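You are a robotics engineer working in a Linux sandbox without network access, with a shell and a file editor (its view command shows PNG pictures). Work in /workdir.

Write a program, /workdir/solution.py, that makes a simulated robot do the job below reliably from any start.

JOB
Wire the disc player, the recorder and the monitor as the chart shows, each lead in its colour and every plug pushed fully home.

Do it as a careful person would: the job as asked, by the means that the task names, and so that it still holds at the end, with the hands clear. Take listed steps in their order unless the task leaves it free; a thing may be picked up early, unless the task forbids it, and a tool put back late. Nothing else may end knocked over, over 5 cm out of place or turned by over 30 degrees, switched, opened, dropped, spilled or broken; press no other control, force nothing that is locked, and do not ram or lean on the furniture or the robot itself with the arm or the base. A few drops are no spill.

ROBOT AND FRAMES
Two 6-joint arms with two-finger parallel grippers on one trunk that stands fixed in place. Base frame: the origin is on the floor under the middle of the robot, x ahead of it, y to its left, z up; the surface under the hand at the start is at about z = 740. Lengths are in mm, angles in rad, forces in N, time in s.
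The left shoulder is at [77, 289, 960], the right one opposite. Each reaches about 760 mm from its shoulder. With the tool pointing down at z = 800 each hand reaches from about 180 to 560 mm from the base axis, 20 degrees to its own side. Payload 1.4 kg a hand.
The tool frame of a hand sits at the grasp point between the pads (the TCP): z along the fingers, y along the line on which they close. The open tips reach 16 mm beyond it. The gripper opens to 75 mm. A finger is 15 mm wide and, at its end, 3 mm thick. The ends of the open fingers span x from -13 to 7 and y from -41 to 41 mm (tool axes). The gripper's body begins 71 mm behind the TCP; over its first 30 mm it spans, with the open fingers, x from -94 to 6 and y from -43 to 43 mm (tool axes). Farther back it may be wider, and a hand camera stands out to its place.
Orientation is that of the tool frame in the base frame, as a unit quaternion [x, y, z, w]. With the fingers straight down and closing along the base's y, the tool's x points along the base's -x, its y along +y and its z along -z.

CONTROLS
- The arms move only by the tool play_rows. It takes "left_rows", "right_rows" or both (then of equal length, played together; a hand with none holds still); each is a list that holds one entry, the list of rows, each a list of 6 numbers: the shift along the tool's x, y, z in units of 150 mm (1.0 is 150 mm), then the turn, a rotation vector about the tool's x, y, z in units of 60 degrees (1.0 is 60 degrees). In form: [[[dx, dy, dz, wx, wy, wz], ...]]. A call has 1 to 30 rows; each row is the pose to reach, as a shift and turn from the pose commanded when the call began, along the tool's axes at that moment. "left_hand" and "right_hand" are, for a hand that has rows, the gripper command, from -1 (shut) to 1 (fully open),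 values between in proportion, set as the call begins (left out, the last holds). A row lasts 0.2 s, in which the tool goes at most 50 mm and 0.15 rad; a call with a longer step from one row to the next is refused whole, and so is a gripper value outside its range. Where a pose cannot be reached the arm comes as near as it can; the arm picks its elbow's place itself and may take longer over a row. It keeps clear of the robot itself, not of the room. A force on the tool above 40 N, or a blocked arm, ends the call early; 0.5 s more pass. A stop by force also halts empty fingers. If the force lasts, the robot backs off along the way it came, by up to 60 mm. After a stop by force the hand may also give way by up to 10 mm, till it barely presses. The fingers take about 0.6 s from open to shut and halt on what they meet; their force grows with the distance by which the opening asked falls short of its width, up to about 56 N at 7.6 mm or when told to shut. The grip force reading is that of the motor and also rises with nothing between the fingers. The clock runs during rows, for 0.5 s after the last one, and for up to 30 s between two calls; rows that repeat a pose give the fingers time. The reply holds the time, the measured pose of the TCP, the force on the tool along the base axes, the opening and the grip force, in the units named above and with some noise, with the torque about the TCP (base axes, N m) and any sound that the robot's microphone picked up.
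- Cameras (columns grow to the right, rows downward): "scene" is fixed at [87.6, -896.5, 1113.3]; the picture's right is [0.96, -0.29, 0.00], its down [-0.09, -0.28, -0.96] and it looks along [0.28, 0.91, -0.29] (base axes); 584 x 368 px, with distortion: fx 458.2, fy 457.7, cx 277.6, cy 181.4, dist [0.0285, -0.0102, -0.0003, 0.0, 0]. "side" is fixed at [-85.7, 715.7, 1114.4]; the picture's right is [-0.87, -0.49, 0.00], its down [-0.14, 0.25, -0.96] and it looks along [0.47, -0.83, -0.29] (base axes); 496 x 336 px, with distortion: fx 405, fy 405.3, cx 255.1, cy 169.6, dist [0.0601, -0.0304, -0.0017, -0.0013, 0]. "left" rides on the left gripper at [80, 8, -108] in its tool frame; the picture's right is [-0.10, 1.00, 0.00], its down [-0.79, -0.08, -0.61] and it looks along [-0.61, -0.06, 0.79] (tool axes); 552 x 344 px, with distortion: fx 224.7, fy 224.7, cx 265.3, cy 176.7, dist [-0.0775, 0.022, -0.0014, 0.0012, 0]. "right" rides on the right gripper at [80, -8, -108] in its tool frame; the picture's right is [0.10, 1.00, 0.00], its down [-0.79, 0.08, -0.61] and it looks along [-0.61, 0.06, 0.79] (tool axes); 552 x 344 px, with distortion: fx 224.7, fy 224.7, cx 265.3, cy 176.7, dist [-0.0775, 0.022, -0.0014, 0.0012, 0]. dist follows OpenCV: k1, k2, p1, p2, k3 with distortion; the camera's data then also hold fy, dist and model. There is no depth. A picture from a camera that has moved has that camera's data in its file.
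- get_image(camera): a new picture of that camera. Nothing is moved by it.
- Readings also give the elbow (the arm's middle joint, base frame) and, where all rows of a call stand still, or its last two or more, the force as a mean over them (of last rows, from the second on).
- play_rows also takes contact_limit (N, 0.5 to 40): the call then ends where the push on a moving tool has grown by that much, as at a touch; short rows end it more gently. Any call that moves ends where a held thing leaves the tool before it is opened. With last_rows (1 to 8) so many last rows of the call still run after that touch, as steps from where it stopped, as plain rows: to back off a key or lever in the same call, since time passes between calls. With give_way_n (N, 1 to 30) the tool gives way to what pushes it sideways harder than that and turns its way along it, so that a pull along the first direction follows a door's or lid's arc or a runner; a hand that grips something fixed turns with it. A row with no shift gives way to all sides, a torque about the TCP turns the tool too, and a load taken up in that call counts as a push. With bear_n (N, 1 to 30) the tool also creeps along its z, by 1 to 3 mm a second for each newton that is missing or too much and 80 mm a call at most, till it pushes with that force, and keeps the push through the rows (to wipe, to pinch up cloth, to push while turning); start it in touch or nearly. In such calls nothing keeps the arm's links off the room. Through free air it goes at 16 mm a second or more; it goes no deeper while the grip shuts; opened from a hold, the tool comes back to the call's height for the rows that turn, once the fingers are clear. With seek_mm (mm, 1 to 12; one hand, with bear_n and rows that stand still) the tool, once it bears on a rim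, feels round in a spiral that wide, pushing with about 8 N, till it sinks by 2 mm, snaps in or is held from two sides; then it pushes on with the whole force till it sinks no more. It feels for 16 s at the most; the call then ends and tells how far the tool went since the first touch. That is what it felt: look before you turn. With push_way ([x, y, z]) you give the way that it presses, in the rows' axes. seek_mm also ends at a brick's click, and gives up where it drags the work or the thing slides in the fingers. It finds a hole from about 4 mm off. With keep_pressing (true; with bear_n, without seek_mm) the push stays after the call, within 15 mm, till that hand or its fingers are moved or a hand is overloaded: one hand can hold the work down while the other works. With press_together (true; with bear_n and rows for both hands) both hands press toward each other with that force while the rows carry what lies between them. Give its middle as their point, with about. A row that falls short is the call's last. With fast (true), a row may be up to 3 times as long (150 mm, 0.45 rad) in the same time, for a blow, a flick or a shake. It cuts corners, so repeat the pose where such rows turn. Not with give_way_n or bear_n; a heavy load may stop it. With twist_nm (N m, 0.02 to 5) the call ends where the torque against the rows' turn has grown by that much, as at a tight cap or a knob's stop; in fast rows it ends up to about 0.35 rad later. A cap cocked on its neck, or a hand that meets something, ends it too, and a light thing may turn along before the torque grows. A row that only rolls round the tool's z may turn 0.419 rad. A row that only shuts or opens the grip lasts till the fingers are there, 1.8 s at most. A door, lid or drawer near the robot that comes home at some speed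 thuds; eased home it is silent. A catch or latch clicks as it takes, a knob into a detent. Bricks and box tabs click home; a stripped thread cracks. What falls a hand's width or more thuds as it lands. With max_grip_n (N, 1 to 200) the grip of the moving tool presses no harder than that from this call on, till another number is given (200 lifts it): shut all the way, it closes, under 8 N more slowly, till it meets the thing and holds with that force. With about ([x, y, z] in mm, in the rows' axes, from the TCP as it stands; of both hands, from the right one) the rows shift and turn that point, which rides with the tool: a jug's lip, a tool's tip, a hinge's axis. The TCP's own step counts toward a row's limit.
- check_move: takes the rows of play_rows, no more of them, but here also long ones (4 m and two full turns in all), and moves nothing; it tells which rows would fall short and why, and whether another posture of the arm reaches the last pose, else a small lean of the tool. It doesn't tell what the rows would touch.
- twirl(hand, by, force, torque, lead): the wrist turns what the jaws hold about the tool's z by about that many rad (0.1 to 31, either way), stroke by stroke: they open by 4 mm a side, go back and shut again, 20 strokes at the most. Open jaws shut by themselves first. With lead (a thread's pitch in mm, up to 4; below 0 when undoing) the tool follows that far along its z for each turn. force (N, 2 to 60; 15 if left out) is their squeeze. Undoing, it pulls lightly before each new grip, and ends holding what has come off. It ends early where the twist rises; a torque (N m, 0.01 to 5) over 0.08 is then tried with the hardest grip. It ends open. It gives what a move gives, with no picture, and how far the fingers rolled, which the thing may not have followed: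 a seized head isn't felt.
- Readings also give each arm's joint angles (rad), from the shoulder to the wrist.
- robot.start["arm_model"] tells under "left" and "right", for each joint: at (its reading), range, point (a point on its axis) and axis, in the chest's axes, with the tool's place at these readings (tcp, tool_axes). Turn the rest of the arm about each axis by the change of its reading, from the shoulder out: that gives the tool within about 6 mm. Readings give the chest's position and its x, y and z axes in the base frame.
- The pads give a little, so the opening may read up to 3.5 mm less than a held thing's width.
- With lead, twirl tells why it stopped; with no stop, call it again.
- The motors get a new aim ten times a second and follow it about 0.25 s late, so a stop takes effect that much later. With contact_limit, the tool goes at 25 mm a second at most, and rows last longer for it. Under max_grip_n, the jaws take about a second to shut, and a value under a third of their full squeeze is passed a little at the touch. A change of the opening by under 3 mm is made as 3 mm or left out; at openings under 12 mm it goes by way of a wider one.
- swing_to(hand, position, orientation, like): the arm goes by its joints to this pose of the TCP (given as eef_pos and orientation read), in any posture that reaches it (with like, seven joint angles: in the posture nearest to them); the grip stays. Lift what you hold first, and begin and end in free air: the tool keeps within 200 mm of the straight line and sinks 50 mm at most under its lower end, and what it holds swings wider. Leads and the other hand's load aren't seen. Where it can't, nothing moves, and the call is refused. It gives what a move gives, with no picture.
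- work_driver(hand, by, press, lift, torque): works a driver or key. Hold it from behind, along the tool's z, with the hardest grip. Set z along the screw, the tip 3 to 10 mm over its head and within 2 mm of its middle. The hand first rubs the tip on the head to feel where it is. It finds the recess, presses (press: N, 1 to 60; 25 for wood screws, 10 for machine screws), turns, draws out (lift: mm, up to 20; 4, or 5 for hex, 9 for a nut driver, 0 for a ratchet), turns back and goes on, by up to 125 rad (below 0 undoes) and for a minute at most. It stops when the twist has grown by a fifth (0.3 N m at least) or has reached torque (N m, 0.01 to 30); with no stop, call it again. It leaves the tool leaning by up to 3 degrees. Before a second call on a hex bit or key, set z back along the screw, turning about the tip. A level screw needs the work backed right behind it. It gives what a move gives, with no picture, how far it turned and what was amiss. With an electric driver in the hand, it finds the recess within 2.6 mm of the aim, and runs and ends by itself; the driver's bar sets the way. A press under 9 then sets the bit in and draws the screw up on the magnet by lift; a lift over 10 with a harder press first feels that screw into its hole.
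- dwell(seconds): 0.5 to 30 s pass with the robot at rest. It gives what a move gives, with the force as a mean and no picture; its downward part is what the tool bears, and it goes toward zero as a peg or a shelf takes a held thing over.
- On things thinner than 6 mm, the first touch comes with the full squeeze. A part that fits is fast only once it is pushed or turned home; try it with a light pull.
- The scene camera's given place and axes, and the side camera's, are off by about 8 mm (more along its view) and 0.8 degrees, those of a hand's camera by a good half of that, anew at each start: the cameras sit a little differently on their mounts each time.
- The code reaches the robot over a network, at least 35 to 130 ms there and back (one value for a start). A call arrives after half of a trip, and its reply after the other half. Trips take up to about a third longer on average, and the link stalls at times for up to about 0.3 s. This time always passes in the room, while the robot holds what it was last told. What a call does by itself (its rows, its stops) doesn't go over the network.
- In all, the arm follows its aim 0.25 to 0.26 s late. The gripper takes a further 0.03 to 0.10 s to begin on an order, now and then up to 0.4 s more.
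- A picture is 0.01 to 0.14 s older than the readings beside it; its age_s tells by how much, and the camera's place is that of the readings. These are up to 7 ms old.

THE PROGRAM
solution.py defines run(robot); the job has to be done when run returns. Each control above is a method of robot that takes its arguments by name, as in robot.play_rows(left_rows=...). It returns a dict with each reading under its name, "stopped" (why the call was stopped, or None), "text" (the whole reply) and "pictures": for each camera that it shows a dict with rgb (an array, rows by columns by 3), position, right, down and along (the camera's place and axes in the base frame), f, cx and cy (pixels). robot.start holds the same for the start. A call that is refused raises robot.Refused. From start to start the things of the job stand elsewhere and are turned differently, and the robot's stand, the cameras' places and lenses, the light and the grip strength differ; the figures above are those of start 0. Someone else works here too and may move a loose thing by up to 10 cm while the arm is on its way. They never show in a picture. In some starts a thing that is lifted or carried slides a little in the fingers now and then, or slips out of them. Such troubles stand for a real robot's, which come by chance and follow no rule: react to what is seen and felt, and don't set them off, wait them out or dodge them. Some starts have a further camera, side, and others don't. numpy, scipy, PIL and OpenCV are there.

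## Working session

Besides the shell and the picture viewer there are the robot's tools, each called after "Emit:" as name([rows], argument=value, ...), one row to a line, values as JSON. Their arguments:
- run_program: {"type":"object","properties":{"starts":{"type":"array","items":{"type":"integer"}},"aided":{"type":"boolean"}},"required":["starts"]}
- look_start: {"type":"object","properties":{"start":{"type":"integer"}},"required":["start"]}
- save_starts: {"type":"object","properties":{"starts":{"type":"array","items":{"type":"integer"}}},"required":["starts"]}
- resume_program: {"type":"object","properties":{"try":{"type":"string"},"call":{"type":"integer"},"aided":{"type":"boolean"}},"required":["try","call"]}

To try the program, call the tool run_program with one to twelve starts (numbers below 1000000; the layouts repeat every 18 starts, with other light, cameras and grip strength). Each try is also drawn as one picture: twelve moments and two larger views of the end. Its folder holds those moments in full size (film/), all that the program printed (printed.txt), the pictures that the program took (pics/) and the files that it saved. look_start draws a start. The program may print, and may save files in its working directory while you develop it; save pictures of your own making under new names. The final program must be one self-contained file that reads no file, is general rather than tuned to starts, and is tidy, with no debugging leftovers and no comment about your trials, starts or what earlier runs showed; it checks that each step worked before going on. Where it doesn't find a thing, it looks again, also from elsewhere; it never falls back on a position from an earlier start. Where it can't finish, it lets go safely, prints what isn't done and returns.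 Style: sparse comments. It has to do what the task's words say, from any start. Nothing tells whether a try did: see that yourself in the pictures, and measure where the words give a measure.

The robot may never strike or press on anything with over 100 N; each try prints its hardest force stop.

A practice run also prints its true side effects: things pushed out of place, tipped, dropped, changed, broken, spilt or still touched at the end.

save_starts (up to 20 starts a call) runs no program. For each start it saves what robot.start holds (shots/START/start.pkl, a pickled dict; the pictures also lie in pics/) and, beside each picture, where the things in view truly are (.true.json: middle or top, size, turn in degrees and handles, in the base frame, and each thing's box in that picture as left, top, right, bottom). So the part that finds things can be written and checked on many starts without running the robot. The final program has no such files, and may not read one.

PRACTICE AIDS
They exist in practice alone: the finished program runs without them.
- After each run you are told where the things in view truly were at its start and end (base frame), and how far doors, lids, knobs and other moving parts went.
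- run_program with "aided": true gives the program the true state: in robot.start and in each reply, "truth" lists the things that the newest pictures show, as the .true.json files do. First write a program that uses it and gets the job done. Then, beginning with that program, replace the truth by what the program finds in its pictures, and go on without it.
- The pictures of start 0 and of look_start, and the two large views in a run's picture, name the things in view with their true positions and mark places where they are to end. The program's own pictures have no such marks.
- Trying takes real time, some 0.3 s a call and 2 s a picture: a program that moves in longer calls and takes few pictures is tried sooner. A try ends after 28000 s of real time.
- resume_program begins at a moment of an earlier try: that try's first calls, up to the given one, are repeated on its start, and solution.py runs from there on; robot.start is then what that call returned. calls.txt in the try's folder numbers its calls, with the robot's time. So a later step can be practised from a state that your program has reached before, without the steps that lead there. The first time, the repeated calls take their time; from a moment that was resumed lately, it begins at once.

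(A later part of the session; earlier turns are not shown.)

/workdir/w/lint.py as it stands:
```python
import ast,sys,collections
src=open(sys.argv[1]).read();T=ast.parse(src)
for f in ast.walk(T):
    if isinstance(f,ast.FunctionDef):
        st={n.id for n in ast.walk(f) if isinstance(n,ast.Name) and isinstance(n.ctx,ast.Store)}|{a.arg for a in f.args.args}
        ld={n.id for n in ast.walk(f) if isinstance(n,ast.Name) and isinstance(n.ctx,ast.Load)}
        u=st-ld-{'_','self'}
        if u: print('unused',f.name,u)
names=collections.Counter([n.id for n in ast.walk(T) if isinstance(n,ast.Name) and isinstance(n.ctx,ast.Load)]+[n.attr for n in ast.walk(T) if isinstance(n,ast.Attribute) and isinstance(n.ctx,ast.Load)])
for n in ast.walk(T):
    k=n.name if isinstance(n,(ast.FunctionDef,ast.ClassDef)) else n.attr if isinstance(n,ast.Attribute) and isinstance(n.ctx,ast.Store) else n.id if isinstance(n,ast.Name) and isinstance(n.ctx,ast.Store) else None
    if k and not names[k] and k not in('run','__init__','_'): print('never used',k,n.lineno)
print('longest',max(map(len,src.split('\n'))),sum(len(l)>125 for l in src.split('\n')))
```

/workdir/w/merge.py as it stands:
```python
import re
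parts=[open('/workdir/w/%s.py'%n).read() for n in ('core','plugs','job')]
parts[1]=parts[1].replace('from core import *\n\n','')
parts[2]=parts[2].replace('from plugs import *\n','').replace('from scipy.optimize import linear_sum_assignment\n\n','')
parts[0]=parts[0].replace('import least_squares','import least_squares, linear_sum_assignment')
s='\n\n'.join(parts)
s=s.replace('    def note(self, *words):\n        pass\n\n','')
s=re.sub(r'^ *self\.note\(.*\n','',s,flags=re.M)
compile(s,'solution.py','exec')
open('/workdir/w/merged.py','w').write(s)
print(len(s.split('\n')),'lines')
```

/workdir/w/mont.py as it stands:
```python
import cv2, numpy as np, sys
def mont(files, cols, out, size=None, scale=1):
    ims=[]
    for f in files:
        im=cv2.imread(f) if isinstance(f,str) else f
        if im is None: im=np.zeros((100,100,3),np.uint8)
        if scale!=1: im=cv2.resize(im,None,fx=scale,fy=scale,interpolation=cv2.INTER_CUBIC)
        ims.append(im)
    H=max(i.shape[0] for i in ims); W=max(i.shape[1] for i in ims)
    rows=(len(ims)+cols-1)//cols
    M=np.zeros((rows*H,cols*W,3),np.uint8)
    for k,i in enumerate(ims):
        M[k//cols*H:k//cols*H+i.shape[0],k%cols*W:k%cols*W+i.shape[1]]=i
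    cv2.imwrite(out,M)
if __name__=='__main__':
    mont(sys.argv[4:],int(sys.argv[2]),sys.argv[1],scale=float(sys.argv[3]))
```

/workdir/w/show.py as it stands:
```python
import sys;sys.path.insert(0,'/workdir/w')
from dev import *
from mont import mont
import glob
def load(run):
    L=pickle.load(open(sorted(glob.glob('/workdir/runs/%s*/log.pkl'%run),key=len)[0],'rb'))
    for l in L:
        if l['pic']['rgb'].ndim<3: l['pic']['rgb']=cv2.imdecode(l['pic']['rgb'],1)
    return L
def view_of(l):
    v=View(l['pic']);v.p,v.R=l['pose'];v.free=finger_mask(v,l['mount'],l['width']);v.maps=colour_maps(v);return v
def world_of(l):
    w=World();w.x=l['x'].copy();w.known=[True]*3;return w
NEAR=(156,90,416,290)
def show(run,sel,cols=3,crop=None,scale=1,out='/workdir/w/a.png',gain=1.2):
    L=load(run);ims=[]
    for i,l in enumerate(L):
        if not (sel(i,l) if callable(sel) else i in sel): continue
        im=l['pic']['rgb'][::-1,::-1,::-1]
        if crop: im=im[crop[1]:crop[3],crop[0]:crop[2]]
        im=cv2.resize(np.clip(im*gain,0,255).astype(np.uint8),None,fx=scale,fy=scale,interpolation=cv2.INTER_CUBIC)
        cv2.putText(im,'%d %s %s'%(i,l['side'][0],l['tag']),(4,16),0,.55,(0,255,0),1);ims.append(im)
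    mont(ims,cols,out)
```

View /workdir/w/a.png

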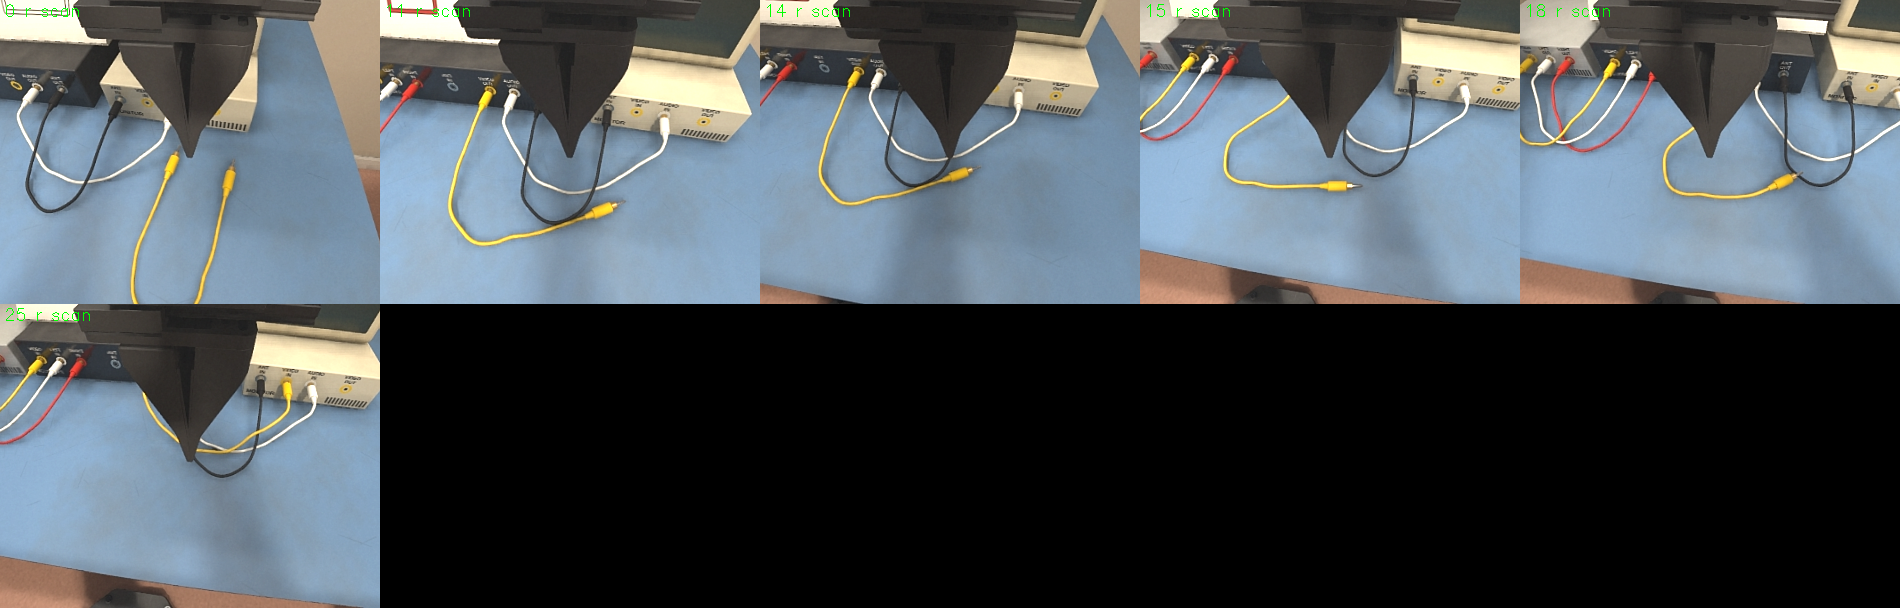

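```bash
cd /workdir/w && python3 merge.py && python3 lint.py merged.py; for f in core plugs job; do cp $f.py ${f}_v9.py; done; cp merged.py solution_v9.py; cp merged.py ../solution.py; diff solution_v8.py solution_v9.py; awk 'length>125' merged.py | wc -l
```

```text
1696 lines
longest 124 0
633a634,639
>     def join(self, socket, way):
>         """Take the cable as it is traced from the other end, which also tells the plug's tip from its tail."""
>         self.cable = trace_from(socket, way, self) or self.cable
>         if self.cable and (self.centre - self.cable[0].centre) @ ahead(self.yaw) < 0:
>             self.yaw -= np.copysign(np.pi, self.yaw)
> 
865a872,901
> def trace_from(socket, way, plug):
>     """The cable behind a lying plug, followed all the way from the socket that holds its other end; [] if unclear."""
>     view, bends = plug.view, np.linspace(-.45, .45, 13)
>     ridge = cv2.morphologyEx(strength(view.rgb, plug.colour), cv2.MORPH_TOPHAT, np.ones((11, 11)))
>     own = view.maps[plug.colour] * view.free
>     others = np.max([view.maps[colour] for colour in COLOURS if colour != plug.colour], 0)
>     ridge = np.clip((ridge / max(np.median(np.r_[ridge[(own > .7) & (ridge > 5)], 30]), 10) - .2) / .55, 0, 1)
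>     hanging = np.max([ridge * (1 - others) * view.free, .8 * own, .5 - .5 * view.free], 0).astype(np.float32)
>     lying = np.maximum(hanging, .5 * others)
>     paths, scores = np.r_[socket - 41 * way, np.arctan2(-way[1], -way[0])][None, None], np.zeros(1)
>     best, found = -4., []
>     for k in range(1, 75):
>         yaws = paths[:, -1:, 3] + bends
>         step = 5 * np.stack([np.cos(yaws), np.sin(yaws), 0 * yaws], -1)
>         X = paths[:, -1:, :3] + step
>         X[..., 2] = socket[2] - np.interp(k, (0, 6, 22), (0, 7, 42))
>         seen = np.mean([view.sample(X - step * t, lying if k > 18 else hanging)[0] for t in (0, .5)], 0)
>         bent = paths[:, -1:, 3] - paths[:, -min(k, 2), 3:]
>         total = (scores[:, None] + seen - .8 - 4 * bends ** 2 - 4 * (bends - bent) ** 2).ravel()
>         ends = np.dstack([X, yaws]).reshape(-1, 4)
>         gaps = np.linalg.norm(ends[:, :2] - plug.centre[:2], axis=1)
>         order = np.argsort(.3 * np.maximum(gaps - 4.5 * (74 - k), 0) - total)
>         keep = order[np.sort(np.unique((ends[order] / [2.5, 2.5, 1, .2]).round(), axis=0, return_index=True)[1])[:300]]
>         paths, scores = np.hstack([paths[keep // len(bends)], ends[keep, None]]), total[keep]
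>         final = scores - .3 * gaps[keep] - 1.5 * np.sin(paths[:, -1, 3] - plug.yaw) ** 2
>         if k > 61 and final.max() > best:
>             best, found = final.max(), paths[final.argmax(), -7::-1]
>     return [Plug(plug.colour, spot[:3] + UP * 3.5, spot[3]) for spot in found]
> 
> 
1182c1218
<         y += 25 * (lead.looks % 3 - 1) * (lead.looks > 2)
---
>         y += 35 * (lead.looks % 3 - 1) * (lead.looks > 2)
1193a1230,1231
>         for socket in set(lead.sockets) - set(lead.open):
>             lead.plugs[0].join(*self.world.socket(*socket))
1486c1524,1525
<                            + [spot - np.outer(range(0, 100, 10), ahead(0)) for spot in self.fixed(lead)])
---
>                            + [spot - np.outer(range(0, 100, 10), ahead(0)) for spot in self.fixed(lead)]
>                            + [spot.centre for spot in plug.cable[38:]])
1522c1561
<         """The lead's next step, as a method and its arguments."""
---
>         """The lead's next step, as a method and its arguments; None if no hand can get at it."""
1530c1569
<                 cost += 600 * (beyond < 45) + 400 * (abs(beyond) < 45 and self.world.clearance(mate.centre) < 100)
---
>                 cost += 600 * (beyond < 45) + 400 * (-110 < beyond < 45 and self.world.clearance(mate.centre) < 100)
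1540a1580,1587
>         return None
> 
>     def next_step(self, lead):
>         for _ in range(3):
>             self.refind(lead)
>             choice = self.choose(lead)
>             if choice:
>                 return choice
1591,1592c1638
<                 self.refind(lead)
<                 choice = self.choose(lead)
---
>                 choice = self.next_step(lead)
1619c1665
<         for _ in range(4):
---
>         for _ in range(6):
0
```

Emit:
run_program(starts=[225,226,227,228,229,230,231,232,233,329])

```text
start 225: the program ran to its end; ended at 1037 s after 544 calls; force stops 0; side effects: none; picture: runs/066_start225/film.png
truly, at the start (base frame, mm): yellow lead middle [336.0, 314.0, 743.0]; yellow plug middle [444.0, 346.0, 746.0], turned -94.0 degrees; yellow plug middle [438.0, 266.0, 746.0], turned -94.0 degrees; white lead middle [320.0, 122.0, 744.0]; white plug middle [420.0, 162.0, 746.0], turned -89.0 degrees; white plug middle [423.0, 83.0, 747.0], turned -93.0 degrees; red lead middle [257.0, 220.0, 742.0]; red plug middle [370.0, 215.0, 746.0], turned -112.0 degrees; red plug middle [342.0, 160.0, 750.0], turned -101.0 degrees; black lead middle [388.0, 92.0, 743.0]; black plug middle [493.0, 120.0, 746.0], turned -96.0 degrees; black plug middle [480.0, 41.0, 746.0], turned -97.0 degrees; yellow lead middle [245.0, -123.0, 741.0]; yellow plug middle [357.0, -120.0, 746.0], turned -109.0 degrees; yellow plug middle [331.0, -195.0, 746.0], turned -109.0 degrees; white lead middle [366.0, -37.0, 743.0]
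truly, at the end (base frame, mm): yellow lead middle [441.0, 307.0, 763.0]; yellow plug middle [536.0, 390.0, 785.0], turned -90.0 degrees; yellow plug middle [536.0, 220.0, 785.0], turned -90.0 degrees; white lead middle [443.0, 266.0, 768.0]; white plug middle [536.0, 350.0, 785.0], turned -90.0 degrees; white plug middle [536.0, 180.0, 785.0], turned -90.0 degrees; red lead middle [445.0, 230.0, 763.0]; red plug middle [536.0, 310.0, 785.0], turned -90.0 degrees; red plug middle [536.0, 140.0, 785.0], turned -90.0 degrees; black lead middle [430.0, -114.0, 762.0]; black plug middle [534.0, -75.0, 784.0], turned -90.0 degrees; black plug middle [512.0, -180.0, 784.0], turned -90.0 degrees; yellow lead middle [444.0, -100.0, 764.0]; yellow plug middle [536.0, 10.0, 785.0], turned -89.0 degrees; yellow plug middle [515.0, -222.0, 785.0], turned -90.0 degrees; white lead middle [449.0, -142.0, 763.0]
Trying again: a cable lay beside a red plug
Trying again: a cable lay beside a white plug

start 226: the program ran to its end; ended at 906 s after 500 calls; force stops 0; side effects: none; picture: runs/066_start226/film.png
truly, at the start (base frame, mm): yellow lead middle [241.0, 248.0, 741.0]; yellow plug middle [345.0, 292.0, 746.0], turned -88.0 degrees; yellow plug middle [348.0, 213.0, 747.0], turned -88.0 degrees; white lead middle [360.0, 121.0, 743.0]; white plug middle [469.0, 122.0, 746.0], turned -111.0 degrees; white plug middle [441.0, 47.0, 746.0], turned -111.0 degrees; red lead middle [378.0, 257.0, 743.0]; red plug middle [492.0, 292.0, 746.0], turned -124.0 degrees; red plug middle [446.0, 226.0, 746.0], turned -124.0 degrees; black lead middle [365.0, -80.0, 747.0]; black plug middle [436.0, -1.0, 746.0], turned -66.0 degrees; black plug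 middle [469.0, -74.0, 746.0], turned -66.0 degrees; yellow lead middle [369.0, -359.0, 743.0]; yellow plug middle [449.0, -281.0, 746.0], turned -67.0 degrees; yellow plug middle [481.0, -354.0, 746.0], turned -67.0 degrees; white lead middle [277.0, -116.0, 743.0]
truly, at the end (base frame, mm): yellow lead middle [472.0, 217.0, 772.0]; yellow plug middle [543.0, 330.0, 785.0], turned -86.0 degrees; yellow plug middle [565.0, 182.0, 785.0], turned -93.0 degrees; white lead middle [460.0, 200.0, 770.0]; white plug middle [545.0, 290.0, 785.0], turned -86.0 degrees; white plug middle [562.0, 142.0, 785.0], turned -93.0 degrees; red lead middle [461.0, 173.0, 766.0]; red plug middle [545.0, 250.0, 785.0], turned -88.0 degrees; red plug middle [560.0, 103.0, 785.0], turned -94.0 degrees; black lead middle [441.0, -165.0, 761.0]; black plug middle [544.0, -112.0, 784.0], turned -93.0 degrees; black plug middle [521.0, -233.0, 784.0], turned -92.0 degrees; yellow lead middle [458.0, -144.0, 771.0]; yellow plug middle [551.0, -28.0, 785.0], turned -93.0 degrees; yellow plug middle [523.0, -275.0, 785.0], turned -92.0 degrees; white lead middle [462.0, -187.0, 774.0]
Trying again: a cable lay beside a yellow plug
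Trying again: a cable caught
Trying again: a red plug had moved

start 227: the program ran to its end; ended at 912 s after 510 calls; force stops 0; side effects: none; picture: runs/066_start227/film.png
truly, at the start (base frame, mm): yellow lead middle [317.0, 126.0, 743.0]; yellow plug middle [407.0, 193.0, 746.0], turned -74.0 degrees; yellow plug middle [429.0, 117.0, 746.0], turned -75.0 degrees; white lead middle [395.0, -5.0, 743.0]; white plug middle [495.0, 40.0, 746.0], turned -87.0 degrees; white plug middle [499.0, -40.0, 746.0], turned -87.0 degrees; red lead middle [293.0, -3.0, 746.0]; red plug middle [389.0, 38.0, 750.0], turned 124.0 degrees; red plug middle [381.0, -30.0, 746.0], turned 60.0 degrees; black lead middle [374.0, -108.0, 743.0]; black plug middle [481.0, -115.0, 746.0], turned -116.0 degrees; black plug middle [446.0, -187.0, 746.0], turned -116.0 degrees; yellow lead middle [394.0, -455.0, 743.0]; yellow plug middle [497.0, -409.0, 746.0], turned -87.0 degrees; yellow plug middle [501.0, -489.0, 746.0], turned -87.0 degrees; white lead middle [317.0, -257.0, 743.0]
truly, at the end (base frame, mm): yellow lead middle [434.0, 149.0, 763.0]; yellow plug middle [525.0, 236.0, 785.0], turned -83.0 degrees; yellow plug middle [536.0, 70.0, 785.0], turned -90.0 degrees; white lead middle [439.0, 100.0, 776.0]; white plug middle [529.0, 197.0, 785.0], turned -84.0 degrees; white plug middle [536.0, 30.0, 785.0], turned -90.0 degrees; red lead middle [444.0, 82.0, 768.0]; red plug middle [533.0, 157.0, 785.0], turned 96.0 degrees; red plug middle [536.0, -10.0, 785.0], turned 74.0 degrees; black lead middle [450.0, -253.0, 760.0]; black plug middle [534.0, -225.0, 784.0], turned -91.0 degrees; black plug middle [533.0, -325.0, 784.0],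 turned -90.0 degrees; yellow lead middle [456.0, -259.0, 764.0]; yellow plug middle [536.0, -140.0, 785.0], turned -90.0 degrees; yellow plug middle [536.0, -367.0, 785.0], turned -90.0 degrees; white lead middle [458.0, -290.0, 763.0]
Trying again: the fingers did not get down beside a white lead
Trying again: the fingers did not get down beside a yellow lead
Trying again: a cable caught

start 228: the program ran to its end; ended at 1102 s after 578 calls; force stops 1, the hardest at 40 N; side effects: none; picture: runs/066_start228/film.png
truly, at the start (base frame, mm): yellow lead middle [358.0, 481.0, 743.0]; yellow plug middle [455.0, 539.0, 746.0], turned -80.0 degrees; yellow plug middle [469.0, 460.0, 746.0], turned -80.0 degrees; white lead middle [375.0, 175.0, 743.0]; white plug middle [464.0, 237.0, 746.0], turned -77.0 degrees; white plug middle [483.0, 160.0, 746.0], turned -76.0 degrees; red lead middle [315.0, 344.0, 743.0]; red plug middle [426.0, 328.0, 746.0], turned -119.0 degrees; red plug middle [387.0, 258.0, 746.0], turned -119.0 degrees; black lead middle [292.0, 156.0, 744.0]; black plug middle [394.0, 191.0, 747.0], turned -91.0 degrees; black plug middle [390.0, 112.0, 746.0], turned -93.0 degrees; yellow lead middle [237.0, -143.0, 741.0]; yellow plug middle [337.0, -91.0, 747.0], turned -84.0 degrees; yellow plug middle [346.0, -170.0, 746.0], turned -83.0 degrees; white lead middle [352.0, -86.0, 743.0]
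truly, at the end (base frame, mm): yellow lead middle [449.0, 351.0, 763.0]; yellow plug middle [549.0, 440.0, 785.0], turned -86.0 degrees; yellow plug middle [538.0, 264.0, 785.0], turned -89.0 degrees; white lead middle [455.0, 310.0, 765.0]; white plug middle [552.0, 401.0, 785.0], turned -86.0 degrees; white plug middle [540.0, 224.0, 784.0], turned -89.0 degrees; red lead middle [454.0, 271.0, 761.0]; red plug middle [555.0, 361.0, 785.0], turned -86.0 degrees; red plug middle [541.0, 184.0, 785.0], turned -88.0 degrees; black lead middle [439.0, -75.0, 763.0]; black plug middle [545.0, -31.0, 784.0], turned -89.0 degrees; black plug middle [524.0, -131.0, 784.0], turned -92.0 degrees; yellow lead middle [453.0, -66.0, 763.0]; yellow plug middle [545.0, 54.0, 785.0], turned -88.0 degrees; yellow plug middle [526.0, -173.0, 785.0], turned -92.0 degrees; white lead middle [456.0, -92.0, 768.0]
Trying again: a cable caught
Trying again: a cable lay beside a black plug
Trying again: the fingers did not get down beside a white lead

start 229: the program ran to its end; ended at 2246 s after 1114 calls; force stops 1, the hardest at 40 N; side effects: none; picture: runs/066_start229/film.png
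truly, at the start (base frame, mm): yellow lead middle [261.0, 393.0, 743.0]; yellow plug middle [370.0, 424.0, 746.0], turned -95.0 degrees; yellow plug middle [363.0, 344.0, 746.0], turned -95.0 degrees; white lead middle [254.0, 123.0, 746.0]; white plug middle [355.0, 165.0, 747.0], turned -88.0 degrees; white plug middle [356.0, 85.0, 747.0], turned -89.0 degrees; red lead middle [332.0, 179.0, 744.0]; red plug middle [427.0, 242.0, 746.0], turned -78.0 degrees; red plug middle [441.0, 165.0, 746.0], turned -75.0 degrees; black lead middle [334.0, 88.0, 744.0]; black plug middle [441.0, 77.0, 746.0], turned -114.0 degrees; black plug middle [404.0, 8.0, 746.0], turned -118.0 degrees; yellow lead middle [295.0, -242.0, 743.0]; yellow plug middle [407.0, -250.0, 746.0], turned -115.0 degrees; yellow plug middle [373.0, -323.0, 746.0], turned -115.0 degrees; white lead middle [314.0, -117.0, 743.0]
truly, at the end (base frame, mm): yellow lead middle [394.0, 304.0, 764.0]; yellow plug middle [493.0, 388.0, 785.0], turned -86.0 degrees; yellow plug middle [486.0, 220.0, 785.0], turned -90.0 degrees; white lead middle [412.0, 243.0, 774.0]; white plug middle [495.0, 349.0, 785.0], turned -86.0 degrees; white plug middle [486.0, 180.0, 785.0], turned -90.0 degrees; red lead middle [403.0, 224.0, 759.0]; red plug middle [498.0, 309.0, 785.0], turned -86.0 degrees; red plug middle [486.0, 140.0, 785.0], turned -90.0 degrees; black lead middle [405.0, -108.0, 765.0]; black plug middle [484.0, -75.0, 784.0], turned 78.0 degrees; black plug middle [463.0, -175.0, 785.0], turned 89.0 degrees; yellow lead middle [390.0, -105.0, 768.0]; yellow plug middle [486.0, 10.0, 785.0], turned -90.0 degrees; yellow plug middle [464.0, -217.0, 785.0], turned -91.0 degrees; white lead middle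 [399.0, -134.0, 761.0]
Trying again: a red lead was missed
Trying again: a cable lay beside a red plug
Trying again: a cable caught
Trying again: a cable caught
Trying again: a cable caught
Trying again: a cable lay beside a yellow plug
Trying again: a cable hung over a yellow plug
Trying again: the fingers did not get down beside a yellow lead
Trying again: a cable caught
Trying again: a cable caught
Trying again: the fingers did not get down beside a black lead
Trying again: a black plug had moved
Trying again: a black lead was missed
Trying again: a cable caught
Trying again: the fingers did not get down beside a red lead
Trying again: the fingers did not get down beside a red lead
Trying again: a cable caught
Put off: a red plug lies out of reach
Trying again: a black lead was missed
Trying again: a black lead was missed
Trying again: a black plug had moved
Trying again: a black lead was missed
Trying again: a black plug had moved
Trying again: a black plug had moved
Trying again: a black plug had moved
Trying again: a black plug had moved
Trying again: a black plug had moved
Trying again: a black plug had moved
Trying again: a cable caught
Trying again: a cable caught

start 230: the program ran to its end; ended at 948 s after 546 calls; force stops 0; side effects: none; picture: runs/066_start230/film.png
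truly, at the start (base frame, mm): yellow lead middle [286.0, 409.0, 743.0]; yellow plug middle [398.0, 419.0, 746.0], turned -106.0 degrees; yellow plug middle [376.0, 342.0, 746.0], turned -106.0 degrees; white lead middle [334.0, 118.0, 743.0]; white plug middle [436.0, 158.0, 746.0], turned -89.0 degrees; white plug middle [436.0, 78.0, 746.0], turned -89.0 degrees; red lead middle [285.0, 268.0, 743.0]; red plug middle [393.0, 300.0, 746.0], turned -95.0 degrees; red plug middle [387.0, 220.0, 746.0], turned -94.0 degrees; black lead middle [362.0, -3.0, 743.0]; black plug middle [457.0, 46.0, 746.0], turned -84.0 degrees; black plug middle [465.0, -33.0, 746.0], turned -84.0 degrees; yellow lead middle [271.0, -256.0, 743.0]; yellow plug middle [364.0, -193.0, 746.0], turned -77.0 degrees; yellow plug middle [382.0, -271.0, 746.0], turned -77.0 degrees; white lead middle [268.0, -35.0, 743.0]
truly, at the end (base frame, mm): yellow lead middle [454.0, 332.0, 800.0]; yellow plug middle [502.0, 390.0, 785.0], turned -86.0 degrees; yellow plug middle [496.0, 221.0, 785.0], turned -89.0 degrees; white lead middle [408.0, 264.0, 766.0]; white plug middle [504.0, 350.0, 785.0], turned -86.0 degrees; white plug middle [496.0, 181.0, 785.0], turned -90.0 degrees; red lead middle [435.0, 222.0, 781.0]; red plug middle [507.0, 310.0, 785.0], turned -86.0 degrees; red plug middle [497.0, 141.0, 785.0], turned -89.0 degrees; black lead middle [437.0, -140.0, 763.0]; black plug middle [533.0, -175.0, 784.0], turned -91.0 degrees; black plug middle [498.0, -74.0, 784.0], turned -88.0 degrees; yellow lead middle [432.0, -108.0, 769.0]; yellow plug middle [499.0, 10.0, 785.0], turned -88.0 degrees; yellow plug middle [536.0, -217.0, 784.0], turned -90.0 degrees; white lead middle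 [439.0, -148.0, 766.0]
Trying again: a cable caught

start 231: the program ran to its end; ended at 924 s after 523 calls; force stops 0; side effects: none; picture: runs/066_start231/film.png
truly, at the start (base frame, mm): yellow lead middle [288.0, 301.0, 743.0]; yellow plug middle [394.0, 342.0, 746.0], turned -88.0 degrees; yellow plug middle [391.0, 261.0, 747.0], turned -90.0 degrees; white lead middle [299.0, 150.0, 744.0]; white plug middle [407.0, 166.0, 746.0], turned -103.0 degrees; white plug middle [388.0, 88.0, 747.0], turned -103.0 degrees; red lead middle [392.0, 255.0, 743.0]; red plug middle [476.0, 331.0, 746.0], turned -69.0 degrees; red plug middle [505.0, 256.0, 746.0], turned -69.0 degrees; black lead middle [362.0, 64.0, 743.0]; black plug middle [464.0, 96.0, 746.0], turned -94.0 degrees; black plug middle [458.0, 16.0, 746.0], turned -94.0 degrees; yellow lead middle [342.0, -277.0, 743.0]; yellow plug middle [433.0, -210.0, 746.0], turned -75.0 degrees; yellow plug middle [454.0, -288.0, 746.0], turned -75.0 degrees; white lead middle [385.0, -125.0, 743.0]
truly, at the end (base frame, mm): yellow lead middle [445.0, 305.0, 762.0]; yellow plug middle [538.0, 391.0, 785.0], turned -88.0 degrees; yellow plug middle [543.0, 225.0, 785.0], turned -92.0 degrees; white lead middle [447.0, 268.0, 767.0]; white plug middle [539.0, 351.0, 785.0], turned -88.0 degrees; white plug middle [542.0, 185.0, 785.0], turned -91.0 degrees; red lead middle [446.0, 233.0, 762.0]; red plug middle [540.0, 311.0, 785.0], turned -89.0 degrees; red plug middle [541.0, 145.0, 785.0], turned -91.0 degrees; black lead middle [453.0, -129.0, 762.0]; black plug middle [534.0, -70.0, 784.0], turned -92.0 degrees; black plug middle [561.0, -177.0, 784.0], turned -94.0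 degrees; yellow lead middle [465.0, -103.0, 770.0]; yellow plug middle [538.0, 15.0, 785.0], turned -91.0 degrees; yellow plug middle [561.0, -219.0, 785.0], turned -94.0 degrees; white lead middle [470.0, -143.0, 766.0]
Trying again: a cable lay beside a yellow plug

start 232: the program ran to its end; ended at 923 s after 551 calls; force stops 0; side effects: none; picture: runs/066_start232/film.png
truly, at the start (base frame, mm): yellow lead middle [287.0, 332.0, 743.0]; yellow plug middle [382.0, 393.0, 746.0], turned -79.0 degrees; yellow plug middle [398.0, 314.0, 746.0], turned -79.0 degrees; white lead middle [311.0, 124.0, 743.0]; white plug middle [419.0, 137.0, 746.0], turned -104.0 degrees; white plug middle [399.0, 60.0, 746.0], turned -104.0 degrees; red lead middle [353.0, 230.0, 743.0]; red plug middle [459.0, 267.0, 746.0], turned -91.0 degrees; red plug middle [457.0, 187.0, 746.0], turned -91.0 degrees; black lead middle [336.0, -88.0, 743.0]; black plug middle [404.0, -5.0, 746.0], turned -61.0 degrees; black plug middle [442.0, -75.0, 746.0], turned -61.0 degrees; yellow lead middle [374.0, -282.0, 743.0]; yellow plug middle [487.0, -290.0, 746.0], turned -115.0 degrees; yellow plug middle [453.0, -362.0, 746.0], turned -115.0 degrees; white lead middle [323.0, -218.0, 744.0]
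truly, at the end (base frame, mm): yellow lead middle [427.0, 257.0, 763.0]; yellow plug middle [536.0, 340.0, 785.0], turned -90.0 degrees; yellow plug middle [504.0, 164.0, 785.0], turned -88.0 degrees; white lead middle [432.0, 213.0, 762.0]; white plug middle [536.0, 300.0, 785.0], turned -90.0 degrees; white plug middle [505.0, 124.0, 785.0], turned -88.0 degrees; red lead middle [436.0, 192.0, 762.0]; red plug middle [536.0, 260.0, 785.0], turned -90.0 degrees; red plug middle [507.0, 84.0, 785.0], turned -88.0 degrees; black lead middle [434.0, -205.0, 764.0]; black plug middle [513.0, -132.0, 785.0], turned -86.0 degrees; black plug middle [533.0, -225.0, 785.0], turned -90.0 degrees; yellow lead middle [444.0, -162.0, 763.0]; yellow plug middle [512.0, -46.0, 785.0], turned -87.0 degrees; yellow plug middle [536.0, -267.0, 785.0], turned -91.0 degrees; white lead middle [446.0, -203.0, 758.0]
Trying again: a cable lay beside a red plug
Trying again: the fingers did not get down beside a red lead

start 233: the program ran to its end; ended at 1058 s after 610 calls; force stops 0; side effects: none; picture: runs/066_start233/film.png
truly, at the start (base frame, mm): yellow lead middle [295.0, 300.0, 743.0]; yellow plug middle [407.0, 308.0, 746.0], turned -107.0 degrees; yellow plug middle [383.0, 232.0, 746.0], turned -107.0 degrees; white lead middle [289.0, 11.0, 743.0]; white plug middle [398.0, 15.0, 746.0], turned -109.0 degrees; white plug middle [372.0, -60.0, 746.0], turned -109.0 degrees; red lead middle [287.0, 182.0, 743.0]; red plug middle [399.0, 175.0, 746.0], turned -114.0 degrees; red plug middle [367.0, 102.0, 746.0], turned -114.0 degrees; black lead middle [306.0, -138.0, 743.0]; black plug middle [408.0, -106.0, 746.0], turned -94.0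 degrees; black plug middle [402.0, -186.0, 746.0], turned -94.0 degrees; yellow lead middle [254.0, -459.0, 744.0]; yellow plug middle [327.0, -373.0, 747.0], turned -61.0 degrees; yellow plug middle [365.0, -444.0, 746.0], turned -62.0 degrees; white lead middle [320.0, -377.0, 743.0]
truly, at the end (base frame, mm): yellow lead middle [367.0, 163.0, 770.0]; yellow plug middle [486.0, 240.0, 784.0], turned -90.0 degrees; yellow plug middle [437.0, 69.0, 785.0], turned -89.0 degrees; white lead middle [390.0, 95.0, 777.0]; white plug middle [486.0, 200.0, 785.0], turned -90.0 degrees; white plug middle [438.0, 29.0, 785.0], turned -89.0 degrees; red lead middle [370.0, 86.0, 763.0]; red plug middle [486.0, 160.0, 785.0], turned -90.0 degrees; red plug middle [439.0, -11.0, 785.0], turned -89.0 degrees; black lead middle [370.0, -277.0, 762.0]; black plug middle [443.0, -226.0, 784.0], turned -89.0 degrees; black plug middle [483.0, -324.0, 785.0], turned -92.0 degrees; yellow lead middle [380.0, -255.0, 770.0]; yellow plug middle [443.0, -141.0, 785.0], turned -88.0 degrees; yellow plug middle [486.0, -367.0, 785.0], turned -91.0 degrees; white lead middle [385.0, -304.0, 772.0]
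Trying again: a cable caught
Trying again: a cable caught
Trying again: a white plug had moved
Trying again: a white plug had moved

start 329: the program ran to its end; ended at 810 s after 483 calls; force stops 0; side effects: none; picture: runs/066_start329/film.png
truly, at the start (base frame, mm): yellow lead middle [384.0, 371.0, 743.0]; yellow plug middle [497.0, 373.0, 746.0], turned -110.0 degrees; yellow plug middle [470.0, 298.0, 746.0], turned -110.0 degrees; white lead middle [399.0, 49.0, 743.0]; white plug middle [506.0, 72.0, 746.0], turned -99.0 degrees; white plug middle [493.0, -7.0, 746.0], turned -99.0 degrees; red lead middle [275.0, 56.0, 743.0]; red plug middle [361.0, 127.0, 746.0], turned -71.0 degrees; red plug middle [387.0, 52.0, 747.0], turned -71.0 degrees; black lead middle [363.0, -202.0, 744.0]; black plug middle [455.0, -149.0, 746.0], turned -84.0 degrees; black plug middle [468.0, -229.0, 746.0], turned -80.0 degrees; yellow lead middle [358.0, -391.0, 743.0]; yellow plug middle [468.0, -368.0, 746.0], turned -99.0 degrees; yellow plug middle [456.0, -447.0, 746.0], turned -99.0 degrees; white lead middle [347.0, -217.0, 743.0]
truly, at the end (base frame, mm): yellow lead middle [440.0, 205.0, 764.0]; yellow plug middle [536.0, 290.0, 784.0], turned -91.0 degrees; yellow plug middle [536.0, 120.0, 785.0], turned -90.0 degrees; white lead middle [445.0, 162.0, 764.0]; white plug middle [536.0, 250.0, 785.0], turned -90.0 degrees; white plug middle [536.0, 80.0, 785.0], turned -90.0 degrees; red lead middle [441.0, 123.0, 763.0]; red plug middle [536.0, 210.0, 785.0], turned -90.0 degrees; red plug middle [536.0, 40.0, 785.0], turned -90.0 degrees; black lead middle [433.0, -222.0, 763.0]; black plug middle [534.0, -175.0, 784.0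], turned -90.0 degrees; black plug middle [523.0, -276.0, 785.0], turned -92.0 degrees; yellow lead middle [472.0, -195.0, 781.0]; yellow plug middle [536.0, -90.0, 785.0], turned -90.0 degrees; yellow plug middle [524.0, -318.0, 785.0], turned -94.0 degrees; white lead middle [453.0, -239.0, 758.0]
Trying again: the fingers did not get down beside a yellow lead
```

```bash
cd /workdir/w && cmp ../solution.py solution_v9.py && cat ends.py ends2.py depth.py && python3 ends.py 066
```

```text
import sys,glob,cv2,numpy as np
from mont import mont
runs=[r for a in sys.argv[1:] for r in sorted(glob.glob('/workdir/runs/%s*'%a))];ims=[]
for r in runs:
    f=sorted(glob.glob(r+'/pics/*_right.png'))[-1]
    im=cv2.imread(f)[::-1,::-1][90:250,130:490]
    im=cv2.resize(np.clip(im*1.3,0,255).astype(np.uint8),None,fx=1.7,fy=1.7,interpolation=cv2.INTER_CUBIC)
    cv2.putText(im,r.split('start')[-1]+' '+f.split('/')[-1][:3],(4,16),0,.6,(0,255,0),2);ims.append(im)
mont(ims,3,'a.png')
import sys,glob,cv2,numpy as np
from mont import mont
runs=[r for a in sys.argv[1:] for r in sorted(glob.glob('/workdir/runs/%s*'%a))];ims=[]
for r in runs:
    f=sorted(glob.glob(r+'/pics/*_right.png'))[-2]
    im=cv2.imread(f)[::-1,::-1][65:175,70:280]
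    im=cv2.resize(np.clip(im*1.4,0,255).astype(np.uint8),None,fx=2.2,fy=2.2,interpolation=cv2.INTER_CUBIC)
    cv2.putText(im,r.split('start')[-1]+' '+f.split('/')[-1][:3],(4,16),0,.6,(0,255,0),2);ims.append(im)
mont(ims,4,'a.png')
from show import *
def check(run):
    L=pickle.load(open(run+'/log.pkl','rb'));w=world_of(L[-1]);T=[]
    for l in L[::-1][:5]:
        for t in l['truth'] or []:
            if t['name'].endswith('plug') and abs(t['centre'][2]-785)<4 and all(np.linalg.norm(np.subtract(t['centre'],o['centre']))>8 for o in T): T.append(t)
    T.sort(key=lambda t:-t['centre'][1])
    S=sorted([(d,PANELS[d].sockets[lab][0],c) for c,*ss in CHART for d,lab in ss if 'AUDIO' not in lab])
    if len(T)!=10 or [t['name'].split()[0] for t in T]!=[s[2] for s in S]: return 'plugs in: %d'%len(T)
    out=[]
    for d in range(3):
        P=np.array([t['centre'][:2] for t,s in zip(T,S) if s[0]==d]);u=np.array([s[1] for s in S if s[0]==d]);blk=np.array([s[2]=='black' for s in S if s[0]==d])
        yaw=np.radians(np.median([t['yaw']+90 for t,s in zip(T,S) if s[0]==d]))
        if d==1: yaw=np.arctan(np.median([(P[j,0]-P[i,0])/(P[i,1]-P[j,1]) for i in range(3) for j in (3,)]))
        r=P@ahead(yaw)[:2]+blk*0;out.append(np.round(r-np.median(r)).astype(int).tolist())
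    return out
if __name__=='__main__':
  for a in sys.argv[1:]:
    for run in sorted(glob.glob('/workdir/runs/%s*'%a)):
        try: print(run.split('/')[-1],check(run))
        except Exception as e: print(run,repr(e))
```

View /workdir/w/a.png

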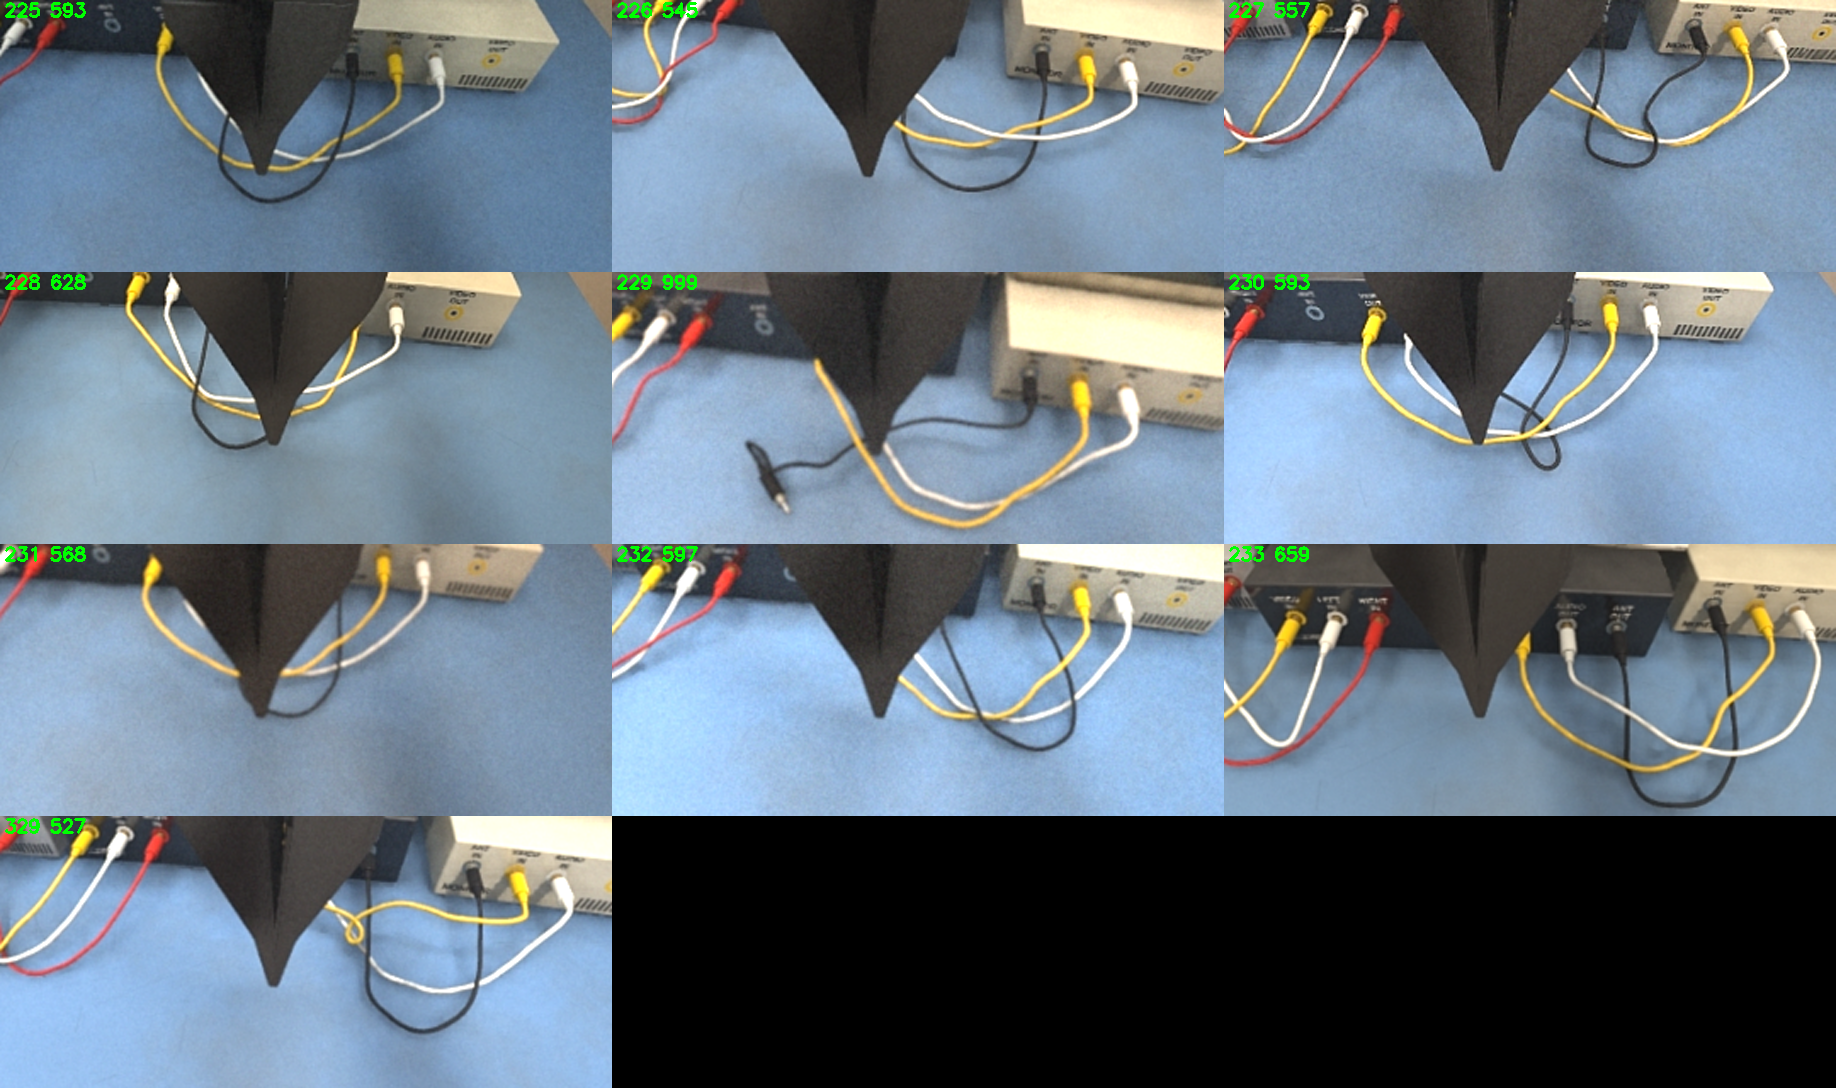

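```bash
cd /workdir/w && sed -i "s#sorted(glob.glob(r+'/pics/\*_right.png'))#sorted(glob.glob(r+'/pics/*_right.png'),key=lambda f:int(f.split('/')[-1].split('_')[0]))#; s#\[-1\]\[:3\]#[-1].split('_')[0]#" ends.py ends2.py && python3 ends2.py 066 && cp a.png b.png && python3 ends.py 066_start229 && python3 -c "
from mont import mont
import cv2,numpy as np
b=cv2.imread('b.png');a=cv2.imread('a.png')[:242,:612]
b[-242:,-612:]=a;cv2.imwrite('a.png',b)"
```

```text
(no output)
```

View /workdir/w/a.png

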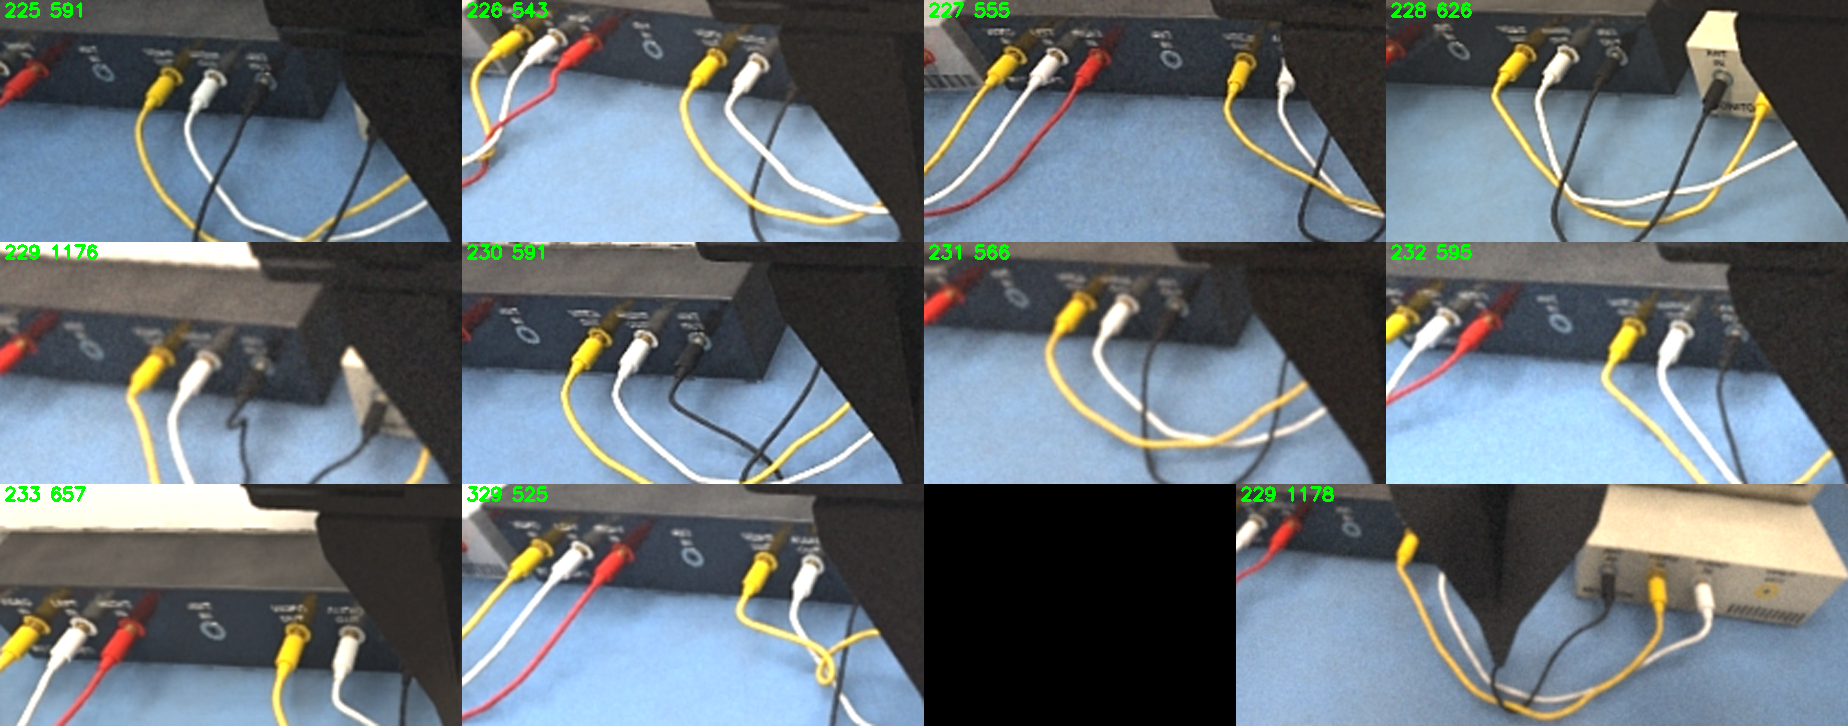

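```bash
cd /workdir/w && ls ../runs/066_start226/pics | grep png | tr '\n' ' ' | cut -c1-1500; echo; ls ../runs/066_start226/film; ls -d ../runs/*start10 ../runs/*start28 ../runs/*start118; python3 - <<'E'
import glob,cv2,numpy as np
from mont import mont
fs=sorted(glob.glob('/workdir/runs/066_start226/pics/*_left.png'))[-3:]
ims=[]
for f in fs:
    im=cv2.imread(f)[::-1,::-1][40:220,80:480]
    im=cv2.resize(np.clip(im*1.3,0,255).astype(np.uint8),None,fx=3,fy=3,interpolation=cv2.INTER_CUBIC);cv2.putText(im,f[-12:],(4,16),0,.6,(0,255,0),2);ims.append(im)
mont(ims,1,'a.png')
E
```

```text
000_left.png 000_right.png 000_scene.png 000_side.png 004_left.png 007_left.png 010_left.png 013_right.png 016_right.png 018_right.png 021_right.png 024_right.png 027_right.png 032_left.png 035_left.png 038_left.png 041_left.png 044_left.png 047_left.png 061_left.png 063_left.png 065_left.png 085_left.png 088_left.png 091_left.png 099_left.png 102_left.png 104_left.png 120_left.png 123_left.png 127_left.png 133_left.png 135_left.png 139_left.png 151_left.png 153_left.png 155_left.png 172_left.png 174_left.png 178_left.png 187_left.png 189_left.png 192_left.png 213_left.png 215_left.png 218_left.png 234_left.png 237_left.png 240_left.png 246_left.png 248_left.png 250_left.png 266_left.png 268_left.png 272_left.png 277_left.png 280_left.png 284_left.png 294_left.png 295_left.png 297_left.png 300_left.png 319_right.png 321_right.png 324_right.png 335_right.png 337_right.png 339_right.png 358_right.png 360_right.png 363_right.png 372_right.png 374_right.png 376_right.png 394_right.png 396_right.png 399_right.png 413_right.png 415_right.png 417_right.png 432_right.png 435_right.png 439_right.png 447_right.png 449_right.png 451_right.png 465_right.png 467_right.png 470_right.png 482_right.png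 484_right.png 487_right.png 499_right.png 501_right.png 504_right.png 515_right.png 517_right.png 519_right.png 543_right.png 545_right.png 548_left.png 550_left.png 552_left.png 

00_0s.png
01_43s.png
02_67s.png
03_105s.png
04_153s.png
05_221s.png
06_278s.png
07_393s.png
08_541s.png
09_711s.png
10_789s.png
11_906s.png
../runs/009_start10
../runs/024_start10
../runs/025_start10
../runs/052_start28
../runs/055_start118
```

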